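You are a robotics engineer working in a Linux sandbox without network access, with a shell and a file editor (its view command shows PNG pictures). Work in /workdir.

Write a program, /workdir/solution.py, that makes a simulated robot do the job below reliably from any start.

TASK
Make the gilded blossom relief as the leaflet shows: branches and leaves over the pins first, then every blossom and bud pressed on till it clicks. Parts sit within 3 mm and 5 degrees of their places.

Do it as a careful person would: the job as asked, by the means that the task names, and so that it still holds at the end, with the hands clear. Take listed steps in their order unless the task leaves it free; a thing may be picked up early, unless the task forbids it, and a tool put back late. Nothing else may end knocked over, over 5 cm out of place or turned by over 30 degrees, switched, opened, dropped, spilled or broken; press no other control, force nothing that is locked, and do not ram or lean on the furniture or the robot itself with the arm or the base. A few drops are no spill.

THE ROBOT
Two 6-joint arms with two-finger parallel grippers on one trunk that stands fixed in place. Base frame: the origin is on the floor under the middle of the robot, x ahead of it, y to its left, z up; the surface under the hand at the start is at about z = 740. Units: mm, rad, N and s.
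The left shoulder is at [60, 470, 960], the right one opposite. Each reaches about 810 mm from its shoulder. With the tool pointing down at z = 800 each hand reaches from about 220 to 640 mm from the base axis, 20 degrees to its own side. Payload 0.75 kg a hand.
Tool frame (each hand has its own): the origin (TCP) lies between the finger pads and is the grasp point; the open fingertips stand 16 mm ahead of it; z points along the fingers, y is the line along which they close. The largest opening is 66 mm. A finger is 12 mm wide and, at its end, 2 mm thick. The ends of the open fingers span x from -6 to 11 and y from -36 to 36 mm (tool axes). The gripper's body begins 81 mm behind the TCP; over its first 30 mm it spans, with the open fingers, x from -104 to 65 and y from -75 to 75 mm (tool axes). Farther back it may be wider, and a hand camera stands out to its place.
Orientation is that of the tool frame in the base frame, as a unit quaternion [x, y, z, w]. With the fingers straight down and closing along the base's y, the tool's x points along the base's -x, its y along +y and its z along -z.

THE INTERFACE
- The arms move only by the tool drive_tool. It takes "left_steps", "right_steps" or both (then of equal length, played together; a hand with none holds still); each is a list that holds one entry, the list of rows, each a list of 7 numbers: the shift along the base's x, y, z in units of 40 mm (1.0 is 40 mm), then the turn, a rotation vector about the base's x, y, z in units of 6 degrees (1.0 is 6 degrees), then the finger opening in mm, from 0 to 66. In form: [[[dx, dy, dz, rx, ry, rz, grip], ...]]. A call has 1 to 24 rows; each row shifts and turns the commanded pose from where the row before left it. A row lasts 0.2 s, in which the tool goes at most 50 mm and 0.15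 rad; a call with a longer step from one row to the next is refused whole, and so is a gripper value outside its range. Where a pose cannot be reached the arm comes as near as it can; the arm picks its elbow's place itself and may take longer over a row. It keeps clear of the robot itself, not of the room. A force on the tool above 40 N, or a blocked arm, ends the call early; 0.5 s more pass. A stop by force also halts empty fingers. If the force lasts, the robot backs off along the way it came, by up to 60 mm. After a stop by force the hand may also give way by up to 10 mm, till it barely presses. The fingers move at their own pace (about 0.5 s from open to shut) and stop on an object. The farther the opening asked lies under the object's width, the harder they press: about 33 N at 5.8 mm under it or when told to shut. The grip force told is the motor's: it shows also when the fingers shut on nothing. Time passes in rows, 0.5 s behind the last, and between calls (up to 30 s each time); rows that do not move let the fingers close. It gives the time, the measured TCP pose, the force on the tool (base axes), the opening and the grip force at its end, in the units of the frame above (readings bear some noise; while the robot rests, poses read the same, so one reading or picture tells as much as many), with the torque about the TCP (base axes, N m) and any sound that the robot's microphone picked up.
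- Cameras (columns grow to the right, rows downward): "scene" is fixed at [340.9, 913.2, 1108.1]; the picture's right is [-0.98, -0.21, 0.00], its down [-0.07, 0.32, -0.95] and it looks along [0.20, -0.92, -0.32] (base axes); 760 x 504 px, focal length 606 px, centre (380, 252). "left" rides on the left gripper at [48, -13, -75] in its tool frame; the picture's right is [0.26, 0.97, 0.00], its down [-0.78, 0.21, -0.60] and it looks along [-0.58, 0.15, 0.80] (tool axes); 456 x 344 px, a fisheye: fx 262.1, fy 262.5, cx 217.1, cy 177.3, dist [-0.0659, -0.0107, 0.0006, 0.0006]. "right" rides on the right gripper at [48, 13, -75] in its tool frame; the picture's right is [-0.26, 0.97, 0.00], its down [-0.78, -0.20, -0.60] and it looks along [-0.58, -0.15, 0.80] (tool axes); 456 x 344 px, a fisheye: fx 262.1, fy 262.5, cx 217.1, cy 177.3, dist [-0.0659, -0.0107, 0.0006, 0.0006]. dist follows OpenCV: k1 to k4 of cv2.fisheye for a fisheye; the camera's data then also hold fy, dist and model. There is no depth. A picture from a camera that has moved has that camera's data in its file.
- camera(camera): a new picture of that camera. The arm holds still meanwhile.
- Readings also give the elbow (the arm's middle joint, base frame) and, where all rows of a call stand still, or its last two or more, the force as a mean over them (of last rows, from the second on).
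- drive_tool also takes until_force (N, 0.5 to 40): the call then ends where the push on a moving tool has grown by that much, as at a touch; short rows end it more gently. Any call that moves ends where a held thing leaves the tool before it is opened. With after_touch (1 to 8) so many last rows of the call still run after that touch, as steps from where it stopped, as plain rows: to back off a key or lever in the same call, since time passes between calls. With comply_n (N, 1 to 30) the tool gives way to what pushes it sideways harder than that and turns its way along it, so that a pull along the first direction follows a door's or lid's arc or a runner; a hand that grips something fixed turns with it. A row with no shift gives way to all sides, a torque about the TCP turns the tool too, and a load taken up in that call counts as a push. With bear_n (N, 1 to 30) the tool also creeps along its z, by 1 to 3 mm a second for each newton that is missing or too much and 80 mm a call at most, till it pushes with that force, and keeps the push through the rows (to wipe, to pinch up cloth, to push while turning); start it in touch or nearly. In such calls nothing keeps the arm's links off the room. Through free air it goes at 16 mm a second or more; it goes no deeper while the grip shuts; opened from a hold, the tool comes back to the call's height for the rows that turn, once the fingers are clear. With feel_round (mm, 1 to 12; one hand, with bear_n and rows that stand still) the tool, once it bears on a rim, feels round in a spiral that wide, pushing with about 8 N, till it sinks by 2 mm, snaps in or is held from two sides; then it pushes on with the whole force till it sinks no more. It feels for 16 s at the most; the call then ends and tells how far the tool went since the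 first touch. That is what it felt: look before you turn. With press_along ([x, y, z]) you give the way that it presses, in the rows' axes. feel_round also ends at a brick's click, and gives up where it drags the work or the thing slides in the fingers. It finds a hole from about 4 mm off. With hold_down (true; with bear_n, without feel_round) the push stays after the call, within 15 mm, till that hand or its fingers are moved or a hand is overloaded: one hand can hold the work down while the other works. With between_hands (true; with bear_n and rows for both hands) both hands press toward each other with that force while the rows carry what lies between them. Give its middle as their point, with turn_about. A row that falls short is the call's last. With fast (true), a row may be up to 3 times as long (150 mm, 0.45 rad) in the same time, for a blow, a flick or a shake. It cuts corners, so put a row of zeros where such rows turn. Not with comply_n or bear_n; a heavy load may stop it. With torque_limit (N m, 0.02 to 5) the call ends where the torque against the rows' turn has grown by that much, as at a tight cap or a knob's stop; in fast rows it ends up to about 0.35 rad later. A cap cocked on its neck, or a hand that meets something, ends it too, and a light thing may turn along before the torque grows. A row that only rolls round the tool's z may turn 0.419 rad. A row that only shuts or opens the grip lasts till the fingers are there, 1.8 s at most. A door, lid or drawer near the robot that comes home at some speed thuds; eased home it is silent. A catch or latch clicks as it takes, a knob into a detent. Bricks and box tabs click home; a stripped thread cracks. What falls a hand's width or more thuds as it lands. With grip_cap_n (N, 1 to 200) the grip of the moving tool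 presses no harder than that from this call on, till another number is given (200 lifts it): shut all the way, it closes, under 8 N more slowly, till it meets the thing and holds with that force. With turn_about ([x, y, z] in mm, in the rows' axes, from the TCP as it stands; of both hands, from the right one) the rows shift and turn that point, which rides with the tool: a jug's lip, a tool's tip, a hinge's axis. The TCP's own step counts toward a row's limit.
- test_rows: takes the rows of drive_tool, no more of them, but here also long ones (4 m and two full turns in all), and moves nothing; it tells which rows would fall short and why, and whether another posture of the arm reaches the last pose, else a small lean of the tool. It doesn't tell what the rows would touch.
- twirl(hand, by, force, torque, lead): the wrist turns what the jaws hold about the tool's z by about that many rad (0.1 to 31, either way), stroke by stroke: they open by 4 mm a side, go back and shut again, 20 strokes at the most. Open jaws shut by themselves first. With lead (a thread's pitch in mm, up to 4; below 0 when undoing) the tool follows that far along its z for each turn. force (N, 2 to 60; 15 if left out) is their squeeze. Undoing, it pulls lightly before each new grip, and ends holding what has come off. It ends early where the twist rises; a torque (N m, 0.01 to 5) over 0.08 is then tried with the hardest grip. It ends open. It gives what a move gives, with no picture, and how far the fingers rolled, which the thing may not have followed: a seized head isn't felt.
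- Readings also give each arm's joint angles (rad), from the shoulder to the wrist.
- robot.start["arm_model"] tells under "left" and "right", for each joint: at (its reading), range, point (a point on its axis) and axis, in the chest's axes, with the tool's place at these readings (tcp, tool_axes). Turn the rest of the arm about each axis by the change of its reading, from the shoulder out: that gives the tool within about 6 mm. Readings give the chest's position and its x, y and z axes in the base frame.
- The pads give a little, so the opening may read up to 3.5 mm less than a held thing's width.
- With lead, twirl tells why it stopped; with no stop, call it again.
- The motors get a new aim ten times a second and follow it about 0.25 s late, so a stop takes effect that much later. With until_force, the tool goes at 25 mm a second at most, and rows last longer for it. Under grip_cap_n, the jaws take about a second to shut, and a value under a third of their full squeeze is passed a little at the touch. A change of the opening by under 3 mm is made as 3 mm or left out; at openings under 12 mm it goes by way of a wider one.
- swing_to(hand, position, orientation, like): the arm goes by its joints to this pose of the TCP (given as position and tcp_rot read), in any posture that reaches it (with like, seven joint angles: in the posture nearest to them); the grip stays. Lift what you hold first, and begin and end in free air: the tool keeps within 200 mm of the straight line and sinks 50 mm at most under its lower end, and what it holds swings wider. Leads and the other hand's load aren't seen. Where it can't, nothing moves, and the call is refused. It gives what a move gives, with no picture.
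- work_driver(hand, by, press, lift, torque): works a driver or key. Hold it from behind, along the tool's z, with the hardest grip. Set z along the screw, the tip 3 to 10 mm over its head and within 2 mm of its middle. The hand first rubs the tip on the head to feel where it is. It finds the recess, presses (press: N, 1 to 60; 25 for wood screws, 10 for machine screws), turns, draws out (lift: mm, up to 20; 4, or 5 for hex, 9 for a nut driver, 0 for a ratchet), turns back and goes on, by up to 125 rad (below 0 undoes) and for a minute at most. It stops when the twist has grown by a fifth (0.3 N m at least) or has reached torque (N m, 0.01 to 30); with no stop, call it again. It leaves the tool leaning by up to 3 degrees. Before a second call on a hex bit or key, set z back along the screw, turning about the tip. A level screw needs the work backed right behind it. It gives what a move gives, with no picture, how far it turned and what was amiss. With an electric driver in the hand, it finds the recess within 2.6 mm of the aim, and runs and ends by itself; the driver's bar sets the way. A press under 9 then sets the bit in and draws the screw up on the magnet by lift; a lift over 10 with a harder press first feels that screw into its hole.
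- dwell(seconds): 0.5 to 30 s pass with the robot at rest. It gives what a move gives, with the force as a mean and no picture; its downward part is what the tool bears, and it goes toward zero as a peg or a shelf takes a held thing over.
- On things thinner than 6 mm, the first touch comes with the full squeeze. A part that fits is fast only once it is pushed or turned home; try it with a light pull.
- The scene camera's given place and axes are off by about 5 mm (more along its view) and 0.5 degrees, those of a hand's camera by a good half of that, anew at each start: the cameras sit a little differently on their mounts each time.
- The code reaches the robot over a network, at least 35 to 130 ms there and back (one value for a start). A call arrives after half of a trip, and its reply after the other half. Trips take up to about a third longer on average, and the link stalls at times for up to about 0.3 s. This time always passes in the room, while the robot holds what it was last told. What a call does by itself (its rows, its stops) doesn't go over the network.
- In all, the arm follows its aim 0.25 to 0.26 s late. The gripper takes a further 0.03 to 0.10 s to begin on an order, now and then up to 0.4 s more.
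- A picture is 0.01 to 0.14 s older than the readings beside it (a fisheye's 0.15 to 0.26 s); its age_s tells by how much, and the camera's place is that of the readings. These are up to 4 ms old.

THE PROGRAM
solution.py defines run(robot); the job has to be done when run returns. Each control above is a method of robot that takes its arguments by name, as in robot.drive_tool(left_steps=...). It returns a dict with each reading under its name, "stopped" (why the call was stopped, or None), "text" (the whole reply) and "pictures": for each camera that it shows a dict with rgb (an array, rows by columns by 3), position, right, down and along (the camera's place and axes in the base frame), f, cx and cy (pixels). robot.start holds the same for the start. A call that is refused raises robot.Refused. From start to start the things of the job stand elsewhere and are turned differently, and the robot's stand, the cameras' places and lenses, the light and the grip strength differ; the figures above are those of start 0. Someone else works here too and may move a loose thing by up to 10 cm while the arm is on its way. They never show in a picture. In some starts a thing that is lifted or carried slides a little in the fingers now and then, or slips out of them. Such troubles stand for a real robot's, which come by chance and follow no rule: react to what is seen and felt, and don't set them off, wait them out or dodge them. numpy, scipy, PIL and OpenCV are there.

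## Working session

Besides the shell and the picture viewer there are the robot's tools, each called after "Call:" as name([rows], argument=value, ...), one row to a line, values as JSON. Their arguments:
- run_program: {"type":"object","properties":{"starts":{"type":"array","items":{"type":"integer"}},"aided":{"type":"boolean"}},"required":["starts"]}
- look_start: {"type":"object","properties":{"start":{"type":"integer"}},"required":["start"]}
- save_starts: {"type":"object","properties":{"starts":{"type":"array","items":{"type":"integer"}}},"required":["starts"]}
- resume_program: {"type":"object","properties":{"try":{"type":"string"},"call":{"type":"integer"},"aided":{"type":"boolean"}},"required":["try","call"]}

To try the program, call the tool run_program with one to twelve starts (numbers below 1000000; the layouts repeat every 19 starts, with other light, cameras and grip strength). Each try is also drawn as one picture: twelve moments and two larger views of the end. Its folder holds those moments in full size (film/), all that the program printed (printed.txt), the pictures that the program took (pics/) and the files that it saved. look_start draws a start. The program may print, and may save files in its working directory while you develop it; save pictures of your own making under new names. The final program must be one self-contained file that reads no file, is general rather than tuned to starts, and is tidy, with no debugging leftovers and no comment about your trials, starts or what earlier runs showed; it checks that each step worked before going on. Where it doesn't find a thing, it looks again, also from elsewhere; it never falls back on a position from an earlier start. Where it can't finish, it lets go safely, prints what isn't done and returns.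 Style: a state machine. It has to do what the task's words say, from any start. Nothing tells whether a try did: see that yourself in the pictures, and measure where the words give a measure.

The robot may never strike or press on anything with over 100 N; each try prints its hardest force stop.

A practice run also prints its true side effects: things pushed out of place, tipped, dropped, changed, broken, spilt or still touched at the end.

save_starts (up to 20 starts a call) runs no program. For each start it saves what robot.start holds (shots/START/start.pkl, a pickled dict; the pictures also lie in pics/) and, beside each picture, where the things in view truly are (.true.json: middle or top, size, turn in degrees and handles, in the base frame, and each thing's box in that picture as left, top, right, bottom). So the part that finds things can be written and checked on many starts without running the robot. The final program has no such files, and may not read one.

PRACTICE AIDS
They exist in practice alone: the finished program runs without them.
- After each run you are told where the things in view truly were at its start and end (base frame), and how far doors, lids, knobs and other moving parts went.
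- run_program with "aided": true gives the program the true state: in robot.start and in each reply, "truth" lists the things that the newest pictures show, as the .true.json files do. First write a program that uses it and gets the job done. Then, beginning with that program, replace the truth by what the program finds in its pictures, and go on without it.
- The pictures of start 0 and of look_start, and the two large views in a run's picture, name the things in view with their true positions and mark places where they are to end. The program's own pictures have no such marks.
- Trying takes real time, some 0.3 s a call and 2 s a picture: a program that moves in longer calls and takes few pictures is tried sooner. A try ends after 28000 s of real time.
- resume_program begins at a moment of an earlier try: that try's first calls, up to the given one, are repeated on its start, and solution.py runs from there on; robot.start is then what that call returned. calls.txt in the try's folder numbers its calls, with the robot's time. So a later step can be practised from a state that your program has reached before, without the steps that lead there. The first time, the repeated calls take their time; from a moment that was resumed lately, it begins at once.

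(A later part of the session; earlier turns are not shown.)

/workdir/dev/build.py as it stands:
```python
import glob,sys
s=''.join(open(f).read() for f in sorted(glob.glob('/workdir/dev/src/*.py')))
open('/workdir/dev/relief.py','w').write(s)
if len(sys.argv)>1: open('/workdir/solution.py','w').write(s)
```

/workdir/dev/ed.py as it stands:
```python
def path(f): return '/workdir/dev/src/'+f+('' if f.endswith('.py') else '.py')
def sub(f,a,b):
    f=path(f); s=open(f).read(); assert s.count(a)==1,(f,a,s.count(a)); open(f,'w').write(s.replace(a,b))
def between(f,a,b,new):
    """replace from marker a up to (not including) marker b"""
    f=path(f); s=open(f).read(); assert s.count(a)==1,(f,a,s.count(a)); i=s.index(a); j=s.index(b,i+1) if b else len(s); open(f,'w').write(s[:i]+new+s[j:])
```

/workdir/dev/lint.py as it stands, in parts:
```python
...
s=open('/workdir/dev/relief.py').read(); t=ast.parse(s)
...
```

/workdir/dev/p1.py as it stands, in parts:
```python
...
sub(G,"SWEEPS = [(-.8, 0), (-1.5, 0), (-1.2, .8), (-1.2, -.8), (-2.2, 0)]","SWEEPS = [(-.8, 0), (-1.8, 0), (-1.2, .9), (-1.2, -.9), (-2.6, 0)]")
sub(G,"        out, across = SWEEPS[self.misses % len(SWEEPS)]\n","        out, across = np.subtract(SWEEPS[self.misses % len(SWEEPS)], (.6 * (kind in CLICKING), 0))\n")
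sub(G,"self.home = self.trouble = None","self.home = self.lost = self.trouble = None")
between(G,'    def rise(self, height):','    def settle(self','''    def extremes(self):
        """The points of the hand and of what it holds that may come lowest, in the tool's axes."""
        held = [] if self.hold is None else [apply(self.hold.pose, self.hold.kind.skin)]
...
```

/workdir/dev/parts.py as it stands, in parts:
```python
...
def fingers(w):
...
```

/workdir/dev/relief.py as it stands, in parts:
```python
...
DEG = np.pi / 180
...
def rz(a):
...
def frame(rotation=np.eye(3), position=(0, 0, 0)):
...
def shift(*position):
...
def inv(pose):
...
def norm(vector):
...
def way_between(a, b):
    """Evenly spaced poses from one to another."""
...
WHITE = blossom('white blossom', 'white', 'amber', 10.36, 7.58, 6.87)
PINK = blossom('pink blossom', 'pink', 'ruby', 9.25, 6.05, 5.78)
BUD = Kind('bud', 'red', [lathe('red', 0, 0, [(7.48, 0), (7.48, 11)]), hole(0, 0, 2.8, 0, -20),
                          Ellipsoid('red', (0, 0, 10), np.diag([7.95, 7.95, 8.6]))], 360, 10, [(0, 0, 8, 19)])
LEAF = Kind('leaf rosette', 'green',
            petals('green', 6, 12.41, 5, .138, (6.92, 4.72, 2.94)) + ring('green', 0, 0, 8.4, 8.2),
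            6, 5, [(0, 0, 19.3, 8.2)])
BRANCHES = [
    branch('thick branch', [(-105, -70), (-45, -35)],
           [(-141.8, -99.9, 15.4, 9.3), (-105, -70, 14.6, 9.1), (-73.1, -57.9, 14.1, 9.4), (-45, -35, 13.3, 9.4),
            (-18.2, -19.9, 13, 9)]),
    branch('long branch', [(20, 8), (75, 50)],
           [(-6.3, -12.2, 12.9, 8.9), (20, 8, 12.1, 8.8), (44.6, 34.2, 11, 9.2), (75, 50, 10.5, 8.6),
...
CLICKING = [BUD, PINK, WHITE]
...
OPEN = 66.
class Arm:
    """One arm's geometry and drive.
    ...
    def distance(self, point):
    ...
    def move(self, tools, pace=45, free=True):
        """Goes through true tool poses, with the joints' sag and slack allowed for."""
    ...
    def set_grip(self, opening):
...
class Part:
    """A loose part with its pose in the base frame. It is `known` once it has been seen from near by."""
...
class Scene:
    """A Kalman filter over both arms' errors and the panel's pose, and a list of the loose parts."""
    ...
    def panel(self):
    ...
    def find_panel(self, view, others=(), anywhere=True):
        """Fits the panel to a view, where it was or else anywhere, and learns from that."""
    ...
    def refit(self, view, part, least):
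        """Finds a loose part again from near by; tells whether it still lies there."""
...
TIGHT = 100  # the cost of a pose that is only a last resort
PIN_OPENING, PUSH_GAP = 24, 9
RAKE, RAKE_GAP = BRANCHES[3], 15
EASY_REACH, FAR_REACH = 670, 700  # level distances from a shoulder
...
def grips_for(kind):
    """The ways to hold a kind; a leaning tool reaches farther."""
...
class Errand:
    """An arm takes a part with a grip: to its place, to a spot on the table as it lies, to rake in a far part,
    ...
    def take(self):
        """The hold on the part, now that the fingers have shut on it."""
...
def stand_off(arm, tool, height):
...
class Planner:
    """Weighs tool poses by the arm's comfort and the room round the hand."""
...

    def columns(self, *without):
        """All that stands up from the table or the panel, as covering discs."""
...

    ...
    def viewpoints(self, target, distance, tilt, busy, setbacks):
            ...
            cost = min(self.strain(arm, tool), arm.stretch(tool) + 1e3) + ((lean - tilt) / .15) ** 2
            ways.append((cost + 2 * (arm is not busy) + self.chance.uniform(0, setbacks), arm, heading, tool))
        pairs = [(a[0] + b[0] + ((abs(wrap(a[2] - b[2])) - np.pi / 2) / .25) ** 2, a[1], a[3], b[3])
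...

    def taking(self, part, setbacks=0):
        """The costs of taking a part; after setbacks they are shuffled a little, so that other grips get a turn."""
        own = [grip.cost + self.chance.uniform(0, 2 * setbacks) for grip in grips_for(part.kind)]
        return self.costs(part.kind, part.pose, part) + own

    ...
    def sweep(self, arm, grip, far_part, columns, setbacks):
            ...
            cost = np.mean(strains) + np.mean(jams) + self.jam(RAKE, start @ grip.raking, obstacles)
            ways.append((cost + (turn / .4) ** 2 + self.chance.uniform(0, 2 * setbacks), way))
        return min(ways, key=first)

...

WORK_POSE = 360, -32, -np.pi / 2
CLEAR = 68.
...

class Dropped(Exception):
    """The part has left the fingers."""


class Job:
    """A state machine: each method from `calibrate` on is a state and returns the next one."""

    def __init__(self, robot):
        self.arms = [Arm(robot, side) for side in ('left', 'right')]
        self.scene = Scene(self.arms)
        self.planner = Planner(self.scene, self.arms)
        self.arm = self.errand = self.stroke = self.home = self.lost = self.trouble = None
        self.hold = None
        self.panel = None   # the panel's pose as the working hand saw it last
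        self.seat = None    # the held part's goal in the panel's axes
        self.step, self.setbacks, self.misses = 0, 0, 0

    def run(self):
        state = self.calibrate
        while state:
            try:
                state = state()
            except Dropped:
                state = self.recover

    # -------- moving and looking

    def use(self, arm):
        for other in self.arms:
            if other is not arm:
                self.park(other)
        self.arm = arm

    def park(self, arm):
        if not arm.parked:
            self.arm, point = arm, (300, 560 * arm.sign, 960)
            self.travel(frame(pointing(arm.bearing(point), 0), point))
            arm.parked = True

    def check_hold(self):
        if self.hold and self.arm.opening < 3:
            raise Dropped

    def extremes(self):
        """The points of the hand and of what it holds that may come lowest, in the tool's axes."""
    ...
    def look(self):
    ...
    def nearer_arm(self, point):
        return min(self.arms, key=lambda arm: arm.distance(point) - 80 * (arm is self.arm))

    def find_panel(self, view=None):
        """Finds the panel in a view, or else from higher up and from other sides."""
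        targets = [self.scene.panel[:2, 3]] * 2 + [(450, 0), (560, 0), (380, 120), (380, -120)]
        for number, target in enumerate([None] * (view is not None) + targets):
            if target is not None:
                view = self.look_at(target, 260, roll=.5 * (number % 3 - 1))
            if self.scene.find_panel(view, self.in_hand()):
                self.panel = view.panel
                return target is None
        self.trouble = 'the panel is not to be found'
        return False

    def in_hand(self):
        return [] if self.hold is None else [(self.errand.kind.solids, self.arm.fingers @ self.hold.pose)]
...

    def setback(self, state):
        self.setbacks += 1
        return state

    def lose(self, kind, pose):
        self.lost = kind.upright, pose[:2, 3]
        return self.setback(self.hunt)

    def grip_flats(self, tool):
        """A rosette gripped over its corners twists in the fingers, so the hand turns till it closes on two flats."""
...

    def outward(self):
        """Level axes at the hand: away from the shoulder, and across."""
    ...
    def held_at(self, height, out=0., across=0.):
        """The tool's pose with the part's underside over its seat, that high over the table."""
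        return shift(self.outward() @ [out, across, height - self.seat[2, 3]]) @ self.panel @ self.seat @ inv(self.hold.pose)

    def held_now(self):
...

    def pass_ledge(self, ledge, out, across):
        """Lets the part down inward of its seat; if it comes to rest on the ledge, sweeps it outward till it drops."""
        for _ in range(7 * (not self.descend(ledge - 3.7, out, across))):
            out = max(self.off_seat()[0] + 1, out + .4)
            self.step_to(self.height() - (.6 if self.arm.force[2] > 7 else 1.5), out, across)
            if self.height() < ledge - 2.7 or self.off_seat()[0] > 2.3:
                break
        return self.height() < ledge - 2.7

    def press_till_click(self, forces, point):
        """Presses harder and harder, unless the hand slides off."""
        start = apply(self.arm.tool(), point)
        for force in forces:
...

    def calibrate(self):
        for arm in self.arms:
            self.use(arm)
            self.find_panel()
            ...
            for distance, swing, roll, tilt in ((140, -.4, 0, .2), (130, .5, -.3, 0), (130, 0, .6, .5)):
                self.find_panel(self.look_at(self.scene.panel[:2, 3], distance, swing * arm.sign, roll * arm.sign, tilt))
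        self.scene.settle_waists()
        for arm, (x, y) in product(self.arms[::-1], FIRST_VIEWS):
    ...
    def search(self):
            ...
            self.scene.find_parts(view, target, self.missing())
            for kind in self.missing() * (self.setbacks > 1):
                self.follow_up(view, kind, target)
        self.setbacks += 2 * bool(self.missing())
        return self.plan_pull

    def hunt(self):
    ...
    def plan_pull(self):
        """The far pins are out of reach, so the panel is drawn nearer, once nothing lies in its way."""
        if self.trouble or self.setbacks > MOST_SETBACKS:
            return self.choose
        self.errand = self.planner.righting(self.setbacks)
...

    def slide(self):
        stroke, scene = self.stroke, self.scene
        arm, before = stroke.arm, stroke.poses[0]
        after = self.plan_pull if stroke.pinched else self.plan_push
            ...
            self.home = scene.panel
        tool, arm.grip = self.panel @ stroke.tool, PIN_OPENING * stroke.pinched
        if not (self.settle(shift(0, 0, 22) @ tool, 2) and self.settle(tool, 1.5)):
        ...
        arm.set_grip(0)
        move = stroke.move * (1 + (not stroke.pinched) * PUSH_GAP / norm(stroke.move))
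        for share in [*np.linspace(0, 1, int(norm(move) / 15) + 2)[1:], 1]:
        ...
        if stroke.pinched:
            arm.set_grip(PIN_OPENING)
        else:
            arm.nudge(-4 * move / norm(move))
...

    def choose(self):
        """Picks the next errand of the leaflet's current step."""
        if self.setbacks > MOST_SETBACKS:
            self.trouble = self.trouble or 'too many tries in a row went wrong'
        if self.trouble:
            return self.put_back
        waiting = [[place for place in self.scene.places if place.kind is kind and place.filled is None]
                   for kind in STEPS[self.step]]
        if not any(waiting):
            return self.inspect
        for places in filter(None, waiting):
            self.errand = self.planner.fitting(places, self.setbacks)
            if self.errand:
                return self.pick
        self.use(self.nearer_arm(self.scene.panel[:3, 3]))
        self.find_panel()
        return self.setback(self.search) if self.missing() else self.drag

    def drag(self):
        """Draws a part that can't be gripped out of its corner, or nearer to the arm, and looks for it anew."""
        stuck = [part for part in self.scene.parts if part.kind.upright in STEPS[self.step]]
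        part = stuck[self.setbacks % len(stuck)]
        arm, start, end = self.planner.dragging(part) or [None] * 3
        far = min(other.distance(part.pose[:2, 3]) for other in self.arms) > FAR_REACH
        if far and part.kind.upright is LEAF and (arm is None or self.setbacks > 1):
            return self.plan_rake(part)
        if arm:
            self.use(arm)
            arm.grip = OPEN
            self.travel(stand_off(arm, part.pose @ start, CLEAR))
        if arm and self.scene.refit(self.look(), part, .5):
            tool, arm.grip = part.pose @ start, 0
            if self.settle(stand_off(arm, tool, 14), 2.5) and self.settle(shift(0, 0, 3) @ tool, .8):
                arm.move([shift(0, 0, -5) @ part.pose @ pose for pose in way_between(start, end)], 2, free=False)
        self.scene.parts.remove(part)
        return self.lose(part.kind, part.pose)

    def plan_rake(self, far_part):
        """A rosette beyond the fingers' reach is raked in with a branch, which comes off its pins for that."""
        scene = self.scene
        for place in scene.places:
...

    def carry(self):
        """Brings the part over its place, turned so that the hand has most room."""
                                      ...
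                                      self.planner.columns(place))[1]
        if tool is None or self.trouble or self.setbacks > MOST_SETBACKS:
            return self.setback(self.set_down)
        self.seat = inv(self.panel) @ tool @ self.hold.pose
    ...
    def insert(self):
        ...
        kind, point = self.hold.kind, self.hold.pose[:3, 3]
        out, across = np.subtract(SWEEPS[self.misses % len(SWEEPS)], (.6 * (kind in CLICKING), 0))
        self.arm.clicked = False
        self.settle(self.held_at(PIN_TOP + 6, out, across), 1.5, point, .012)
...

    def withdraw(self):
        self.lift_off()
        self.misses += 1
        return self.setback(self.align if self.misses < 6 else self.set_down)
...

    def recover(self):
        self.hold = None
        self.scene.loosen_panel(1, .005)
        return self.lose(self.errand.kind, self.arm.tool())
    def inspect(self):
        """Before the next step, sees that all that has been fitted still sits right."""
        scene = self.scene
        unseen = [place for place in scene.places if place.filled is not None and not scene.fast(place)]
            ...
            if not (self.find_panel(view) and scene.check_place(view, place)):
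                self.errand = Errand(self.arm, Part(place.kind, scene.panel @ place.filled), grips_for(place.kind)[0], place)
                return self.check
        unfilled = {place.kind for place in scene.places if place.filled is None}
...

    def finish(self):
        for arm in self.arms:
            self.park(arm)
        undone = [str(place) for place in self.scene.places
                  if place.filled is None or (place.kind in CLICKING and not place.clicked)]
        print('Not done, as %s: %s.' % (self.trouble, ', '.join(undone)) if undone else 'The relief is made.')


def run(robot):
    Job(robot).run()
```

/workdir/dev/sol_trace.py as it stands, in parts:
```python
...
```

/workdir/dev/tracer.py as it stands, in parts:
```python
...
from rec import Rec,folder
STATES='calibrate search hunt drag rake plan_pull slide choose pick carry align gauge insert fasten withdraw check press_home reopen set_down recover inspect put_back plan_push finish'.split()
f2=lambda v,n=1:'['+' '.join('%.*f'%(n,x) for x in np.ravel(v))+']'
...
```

```bash
cd /workdir/dev; python3 - <<'E'
from ed import *
between('g_job','WORK_POSE = 360','class Dropped','''WORK_POSE = 360, -32, -np.pi / 2  # x, y and yaw of the panel at which the arms reach all its pins
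CLEAR = 68.  # the height over the table at which the hand travels
MOST_SETBACKS, MOST_ERRANDS = 12, 150
ROSETTE_FLATS = 33.3
SWEEPS = [(-.8, 0), (-1.8, 0), (-1.2, .9), (-1.2, -.9), (-2.6, 0)]  # where tries at a pin begin: outward, across
STEPS = [BRANCHES, [LEAF], [WHITE, PINK, BUD]]
FIRST_VIEWS = [(370, 300), (560, 300), (480, 480), (340, 110)]  # for the left arm; mirrored for the right
MORE_VIEWS = [(660, 200), (640, 420), (330, 480), (480, 200), (600, 40), (260, 250), (450, 600), (440, 370)]


''')
between('g_job','class Job:','    # -------- moving and looking','''class Job:
    """A state machine: each method from `calibrate` on is a state and returns the next one."""

    def __init__(self, robot):
        self.robot, self.arms = robot, [Arm(robot, side) for side in ('left', 'right')]
        self.scene = Scene(self.arms)
        self.planner = Planner(self.scene, self.arms)
        self.arm = self.errand = self.stroke = self.hold = None
        self.home = None     # where the panel lay at first
        self.panel = None    # the panel's pose as the working hand saw it last
        self.seat = None     # the held part's goal in the panel's axes
        self.lost = None     # the kind of part to hunt for, and where it was last
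        self.stuck = None    # a part that can't be gripped where it lies
        self.trouble = None  # why the job has to be given up
        self.step = 0        # of the leaflet
        self.setbacks = 0    # since a part was last fitted
        self.misses = 0      # of the held part's pins
        self.errands = 0

    def run(self):
        state = self.calibrate
        while state:
            try:
                state = state()
            except Dropped:
                state = self.recover
            except self.robot.Refused:
                state = self.report if self.trouble else self.set_down if self.hold else self.finish
                self.trouble = 'the robot refused a move'

    def setback(self, state):
        self.setbacks += 1
        return state

    def lose(self, kind, pose):
        self.lost = kind.upright, pose[:2, 3]
        return self.setback(self.hunt)

    def giving_up(self):
        if not self.trouble and (self.setbacks > MOST_SETBACKS or self.errands > MOST_ERRANDS):
            self.trouble = 'too many tries went wrong'
        return bool(self.trouble)

''')
between('g_job','''    def setback(self, state):
        self.setbacks += 1
        return state

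    def lose(self, kind, pose):
        self.lost = kind.upright, pose[:2, 3]
        return self.setback(self.hunt)

    def grip_flats''','    def outward(','''    # -------- gripping, and getting a part onto its pins

    def gripping_pose(self):
        """The tool's pose for the errand's grip on its part, if the arm can take it."""
        arm, part, grip = self.errand.arm, self.errand.part, self.errand.grip
        return self.planner.best_turn(arm, part.kind, grip.tool, grip, part.pose, self.planner.columns(part))[1]

    def grip_flats(self, tool):
        """A rosette gripped over its corners twists in the fingers, so the hand turns till it closes on two flats."""
        arm, part, grip = self.arm, self.errand.part, self.errand.grip
        columns = self.planner.columns(part)
        ways = [[part.pose @ frame(rz(turn * sense)) @ inv(part.pose) @ tool for turn in (15 * DEG, 30 * DEG)]
                for sense in (1, -1)]
        for turned in min(ways, key=lambda way: self.planner.cost(arm, way[-1], grip, columns)):
            if arm.opening < ROSETTE_FLATS + .8 or self.planner.cost(arm, turned, grip, columns) > TIGHT:
                break
            arm.set_grip(grip.opening)
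            self.settle(shift(0, 0, 7) @ turned, 2)
            self.settle(turned, 1)
            arm.set_grip(0)

''')
sub('g_job','''    def use(self, arm):
''','''    def use(self, arm):
        """Makes an arm the working one, with the other out of its way."""
''')
sub('g_job','''        return min(self.arms, key=lambda arm: arm.distance(point) - 80 * (arm is self.arm))
''','''        return min(self.arms, key=lambda arm: arm.distance(point) - (80 if arm is self.arm else 0))
''')
between('g_job','    def find_panel(self, view=None):','    def in_hand(','''    def find_panel(self, view=None):
        """Tells whether a view shows the panel; if it doesn't, finds it from higher up and from other sides."""
        targets = [self.scene.panel[:2, 3]] * 2 + [(450, 0), (560, 0), (380, 120), (380, -120)]
        for number, target in enumerate([None] + targets if view else targets):
            if target is not None:
                view = self.look_at(target, 260, roll=.5 * (number % 3 - 1))
            if self.scene.find_panel(view, self.in_hand()):
                self.panel = view.panel
                return target is None
        self.trouble = 'the panel is not to be found'
        return False

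''')
sub('g_job','''        return shift(self.outward() @ [out, across, height - self.seat[2, 3]]) @ self.panel @ self.seat @ inv(self.hold.pose)
''','''        offset = self.outward() @ [out, across, height - self.seat[2, 3]]
        return shift(offset) @ self.panel @ self.seat @ inv(self.hold.pose)
''')
between('g_job','    def pass_ledge(','    def press_till_click(','''    def pass_ledge(self, ledge, out, across):
        """Lets the part down inward of its seat; if it comes to rest on the ledge, sweeps it outward till it drops."""
        if self.descend(ledge - 3.7, out, across):
            return True
        for _ in range(7):
            out = max(self.off_seat()[0] + 1, out + .4)
            self.step_to(self.height() - (.6 if self.arm.force[2] > 7 else 1.5), out, across)
            if self.height() < ledge - 2.7 or self.off_seat()[0] > 2.3:
                break
        return self.height() < ledge - 2.7

''')
sub('g_job','''    def calibrate(self):
''','''    def calibrate(self):
        """Each hand looks at the panel from several sides, which tells the arm's errors; then both seek the parts."""
''')
sub('g_job','''                self.find_panel(self.look_at(self.scene.panel[:2, 3], distance, swing * arm.sign, roll * arm.sign, tilt))
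''','''                middle = self.scene.panel[:2, 3]
                self.find_panel(self.look_at(middle, distance, swing * arm.sign, roll * arm.sign, tilt))
''')
sub('g_job','''            for kind in self.missing() * (self.setbacks > 1):
                self.follow_up(view, kind, target)
        self.setbacks += 2 * bool(self.missing())
        return self.plan_pull
''','''            if self.setbacks > 1:
                for kind in self.missing():
                    self.follow_up(view, kind, target)
        if self.missing():
            self.setbacks += 2
        return self.plan_pull
''')
sub('g_job','''        """The far pins are out of reach, so the panel is drawn nearer, once nothing lies in its way."""
        if self.trouble or self.setbacks > MOST_SETBACKS:
''','''        """Sets fallen parts upright, and draws the panel within reach once nothing lies in its way."""
        if self.giving_up():
''')
sub('g_job','''    def slide(self):
''','''    def slide(self):
        """Pulls or pushes the panel by one stroke and sees where it has got to."""
''')
sub('g_job',"self.panel @ stroke.tool, PIN_OPENING * stroke.pinched","self.panel @ stroke.tool, stroke.opening")
sub('g_job',"stroke.move * (1 + (not stroke.pinched) * PUSH_GAP / norm(stroke.move))","stroke.move * (1 + stroke.gap / norm(stroke.move))")
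sub('g_job',"            arm.set_grip(PIN_OPENING)\n","            arm.set_grip(stroke.opening)\n")
between('g_job','    def choose(self):','    def carry(self):','''    def choose(self):
        """Picks the next errand of the leaflet's current step."""
        if self.giving_up():
            return self.put_back
        waiting = [[place for place in self.scene.places if place.kind is kind and place.filled is None]
                   for kind in STEPS[self.step]]
        if not any(waiting):
            return self.inspect
        for places in filter(None, waiting):
            self.errand = self.planner.fitting(places, self.setbacks)
            if self.errand:
                return self.pick
        self.use(self.nearer_arm(self.scene.panel[:3, 3]))
        self.find_panel()
        if self.missing():
            return self.setback(self.search)
        stuck = [part for part in self.scene.parts if part.kind.upright in STEPS[self.step]]
        self.stuck = stuck[self.setbacks % len(stuck)]
        return self.drag

    def drag(self):
        """Draws a part that can't be gripped out of its corner, or nearer to the arm, and looks for it anew."""
        part = self.stuck
        way = self.planner.dragging(part)
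        far = min(arm.distance(part.pose[:2, 3]) for arm in self.arms) > FAR_REACH
        if far and part.kind.upright is LEAF and (way is None or self.setbacks > 1):
            return self.plan_rake
        if way:
            arm, start, end = way
            self.use(arm)
            arm.grip = OPEN
            self.travel(stand_off(arm, part.pose @ start, CLEAR))
            if self.scene.refit(self.look(), part, .5):
                tool, arm.grip = part.pose @ start, 0
                if self.settle(stand_off(arm, tool, 14), 2.5) and self.settle(shift(0, 0, 3) @ tool, .8):
                    arm.move([shift(0, 0, -5) @ part.pose @ pose for pose in way_between(start, end)], 2, free=False)
        self.scene.parts.remove(part)
        return self.lose(part.kind, part.pose)

    def plan_rake(self):
        """A rosette beyond the fingers' reach is raked in with a branch, which comes off its pins for that."""
        scene = self.scene
        for place in scene.places:
            if place.kind is RAKE and place.filled is not None:
                scene.parts.append(Part(RAKE, scene.panel @ place.filled, True))
                place.filled = None
        branch = next((part for part in scene.parts if part.kind is RAKE), None)
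        self.errand = branch and self.planner.raking(branch, self.stuck, self.setbacks)
        return self.pick if self.errand else self.setback(self.plan_pull)

    def rake(self):
        """Lays the branch's free end behind the far part and draws that in."""
        arm, grip, part = self.arm, self.errand.grip, self.errand.far_part
        way = self.planner.sweep(arm, grip, part, self.planner.columns(part), self.setbacks)[1]
        tools = [pose @ grip.raking @ inv(self.hold.pose) for pose in way]
        self.travel(shift(0, 0, CLEAR) @ tools[0])
        if self.settle(shift(0, 0, 18) @ tools[0], 2.5):
            arm.move(tools, 5, free=False)
            part.pose, part.known = way[-1] @ shift(-RAKE_GAP, 0, 0) @ inv(way[0]) @ part.pose, False
        return self.setback(self.set_down)

    def pick(self):
        """Comes down to the errand's part in two stages, and finds it anew at each."""
        arm, part = self.errand.arm, self.errand.part
        self.errands += 1
        self.use(arm)
        for height, opening in (CLEAR, OPEN), (27, self.errand.grip.opening + 2):
            tool = self.gripping_pose()
            if tool is None:
                return self.setback(self.plan_pull)
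            arm.grip = opening
            if height == CLEAR:
                self.travel(stand_off(arm, tool, height))
            elif not self.settle(stand_off(arm, tool, height), 2.5):
                return self.setback(self.plan_pull)
            if not self.scene.refit(self.look(), part, .55 if part.known else .75):
                self.scene.parts.remove(part)
                return self.lose(part.kind, part.pose)
        return self.grasp

    def grasp(self):
        """Shuts the fingers on the part and sees by their opening that they have it."""
        errand, tool = self.errand, self.gripping_pose()
        arm, part, grip = errand.arm, errand.part, errand.grip
        arm.grip = grip.opening
        if tool is None or not (self.settle(shift(0, 0, 9) @ tool, 2.5) and self.settle(tool, 1)):
            return self.setback(self.plan_pull)
        arm.set_grip(0)
        self.scene.parts.remove(part)
        if part.kind is LEAF:
            self.grip_flats(tool)
        if not -7 < arm.opening - grip.width < 5 or arm.opening < 3:
            arm.set_grip(grip.opening)
            return self.lose(part.kind, part.pose)
        self.hold, self.misses = errand.take(), 0
        return self.carry if errand.place else self.rake if errand.far_part else self.set_down

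''')
sub('g_job',"        if tool is None or self.trouble or self.setbacks > MOST_SETBACKS:\n","        if tool is None or self.giving_up():\n")
sub('g_job','''        out, across = np.subtract(SWEEPS[self.misses % len(SWEEPS)], (.6 * (kind in CLICKING), 0))
''','''        out, across = SWEEPS[self.misses % len(SWEEPS)]
        if kind in CLICKING:
            out -= .6
''')
sub('g_job','''    def withdraw(self):
''','''    def withdraw(self):
        """Lifts a part that has missed its pins, for another try."""
''')
sub('g_job','''    def recover(self):
''','''    def recover(self):
        """A part has slipped out of the fingers."""
''')
sub('g_job','''                self.errand = Errand(self.arm, Part(place.kind, scene.panel @ place.filled), grips_for(place.kind)[0], place)
''','''                self.errand = Errand(self.arm, Part(place.kind, scene.panel @ place.filled), None, place)
''')
sub('g_job','''        """Before the next step, sees that all that has been fitted still sits right."""
''','''        """Before the next step, sees that all that has been fitted and isn't held fast still sits right."""
''')
between('g_job','    def finish(self):','def run(robot):','''    def finish(self):
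        """Takes both hands clear."""
        for arm in self.arms:
            self.park(arm)
        return self.report

    def report(self):
        undone = [str(place) for place in self.scene.places
                  if place.filled is None or (place.kind in CLICKING and not place.clicked)]
        print('Not done, as %s: %s.' % (self.trouble, ', '.join(undone)) if undone else 'The relief is made.')


''')
E
python3 build.py; python3 lint.py; (python3 golden.py relief.py new 032_start45 032_start44 032_start47 > /tmp/g1.txt 2>&1 &  python3 golden.py relief.py new 032_start41 > /tmp/g2.txt 2>&1; wait); cat /tmp/g1.txt /tmp/g2.txt;  awk 'length>120{print FILENAME": "FNR": "length}' src/*.py
```

```text
undefined set()
unused ['_', '__str__']
attrs? ['Refused', 'as_matrix', 'as_rotvec', 'default_rng', 'drive_tool', 'from_matrix', 'from_quat', 'uniform']
long lines 0 lines 2204
The relief is made.
032_start45 1150 of 1150 first diff to log None to ref None 72s
The relief is made.
032_start44 1142 of 1142 first diff to log None to ref None 50s
The relief is made.
032_start47 1290 of 1290 first diff to log None to ref None 70s
The relief is made.
032_start41 1312 of 1312 first diff to log None to ref None 204s
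```

```bash
cd /workdir/dev; python3 - <<'E'
from ed import *
sub('g_job','MOST_SETBACKS, MOST_ERRANDS = 12, 150','MOST_SETBACKS, MOST_ERRANDS = 20, 150')
sub('f_plan','''        """The costs of taking a part; after setbacks they are shuffled a little, so that other grips get a turn."""
        own = [grip.cost + self.chance.uniform(0, 2 * setbacks) for grip in grips_for(part.kind)]
''','''        """The costs of taking a part, for each arm and grip."""
        own = [grip.cost + 2 * self.shuffle(setbacks) for grip in grips_for(part.kind)]
''')
sub('f_plan','''    def columns(self, *without):''','''    def shuffle(self, setbacks):
        """A random cost that grows with the setbacks, so that other ways get their turn."""
        return self.chance.uniform(0, min(setbacks, 8))

    def columns(self, *without):''')
sub('f_plan','''cost + 2 * (arm is not busy) + self.chance.uniform(0, setbacks), arm''','''cost + (0 if arm is busy else 2) + self.shuffle(setbacks), arm''')
sub('f_plan','''self.chance.uniform(0, 2 * setbacks), way))''','''2 * self.shuffle(setbacks), way))''')
E
sed -i "s/hunt drag rake/hunt drag plan_rake rake/" tracer.py; python3 build.py; python3 lint.py; rm -rf src_037; cp -r src src_037; cp sol_trace.py ../solution.py; cat sm.py; cat ev
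```

```text
undefined set()
unused ['_', '__str__']
attrs? ['Refused', 'as_matrix', 'as_rotvec', 'default_rng', 'drive_tool', 'from_matrix', 'from_quat', 'uniform']
long lines 0 lines 2208
import sys,glob,re,collections
for d in sorted(glob.glob('/workdir/runs/%s*'%sys.argv[1]),key=lambda d:(d[:18],int(d.split('start')[1]))):
    L=open(d+'/trace.txt').read().split('\n'); c=collections.Counter(); kind=None; ev=[]
    for l in L:
        w=l.split(' ')
        if l[:1].isupper():
            c[w[0]]+=1
            if w[0]=='PICK': kind=w[5][:2]
            if w[0] not in 'CALIBRATE PLAN_PULL CHOOSE PICK CARRY ALIGN INSERT FASTEN CHECK GAUGE SLIDE INSPECT PUT_BACK PLAN_PUSH FINISH SET_DOWN'.split(): ev.append('%s:%s%s'%(w[0][:4].lower(),kind,w[1] if w[0]!='WITHDRAW' else ''))
        if 'refit False' in l: ev.append('refit-'+kind)
        if 'settle failed' in l: ev.append('settle')
        if 'held' in l and '*' in l: c['slid']+=1
        if ' check ' in l and 'False' in l: c['badcheck']+=1
    out=[]
    for e in ev:
        if out and out[-1][0]==e: out[-1][1]+=1
        else: out.append([e,1])
    print(d.split('/')[-1],'picks',c['PICK'],'down',c['SET_DOWN'],'slides',c['SLIDE'],'slid',c['slid'],'badcheck',c['badcheck'],' '.join(e+('*%d'%n if n>1 else '') for e,n in out)[:600])
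#!/bin/bash
# events round drops
grep -E "INJECT|fallen2|ADDED|^PICK.*(lean|upright)|refit False|settle failed|^(SEARCH|DRAG|REOPEN|PRESS_HOME|WITHDRAW|TWIST)|#.*(drive_tool).*(reach|force|left the)" /workdir/runs/$1/trace.txt | sed -E 's/ \| .*//; s/\[0.0 0.0 0.0 0.0 0.0 0.0\]//; s/( rosette| blossom| branch|tumbled )//g; s/floor //; s/ \[[-0-9. ]*\]$//; s/ t[0-9]+ / /' | awk '/fallen2/{l=$1" "$4;next} /ADDED/{print l,$0; l=""; next} {if(l)print l" (rejected)"; l=""; print}' | cut -c1-${2:-130}
```

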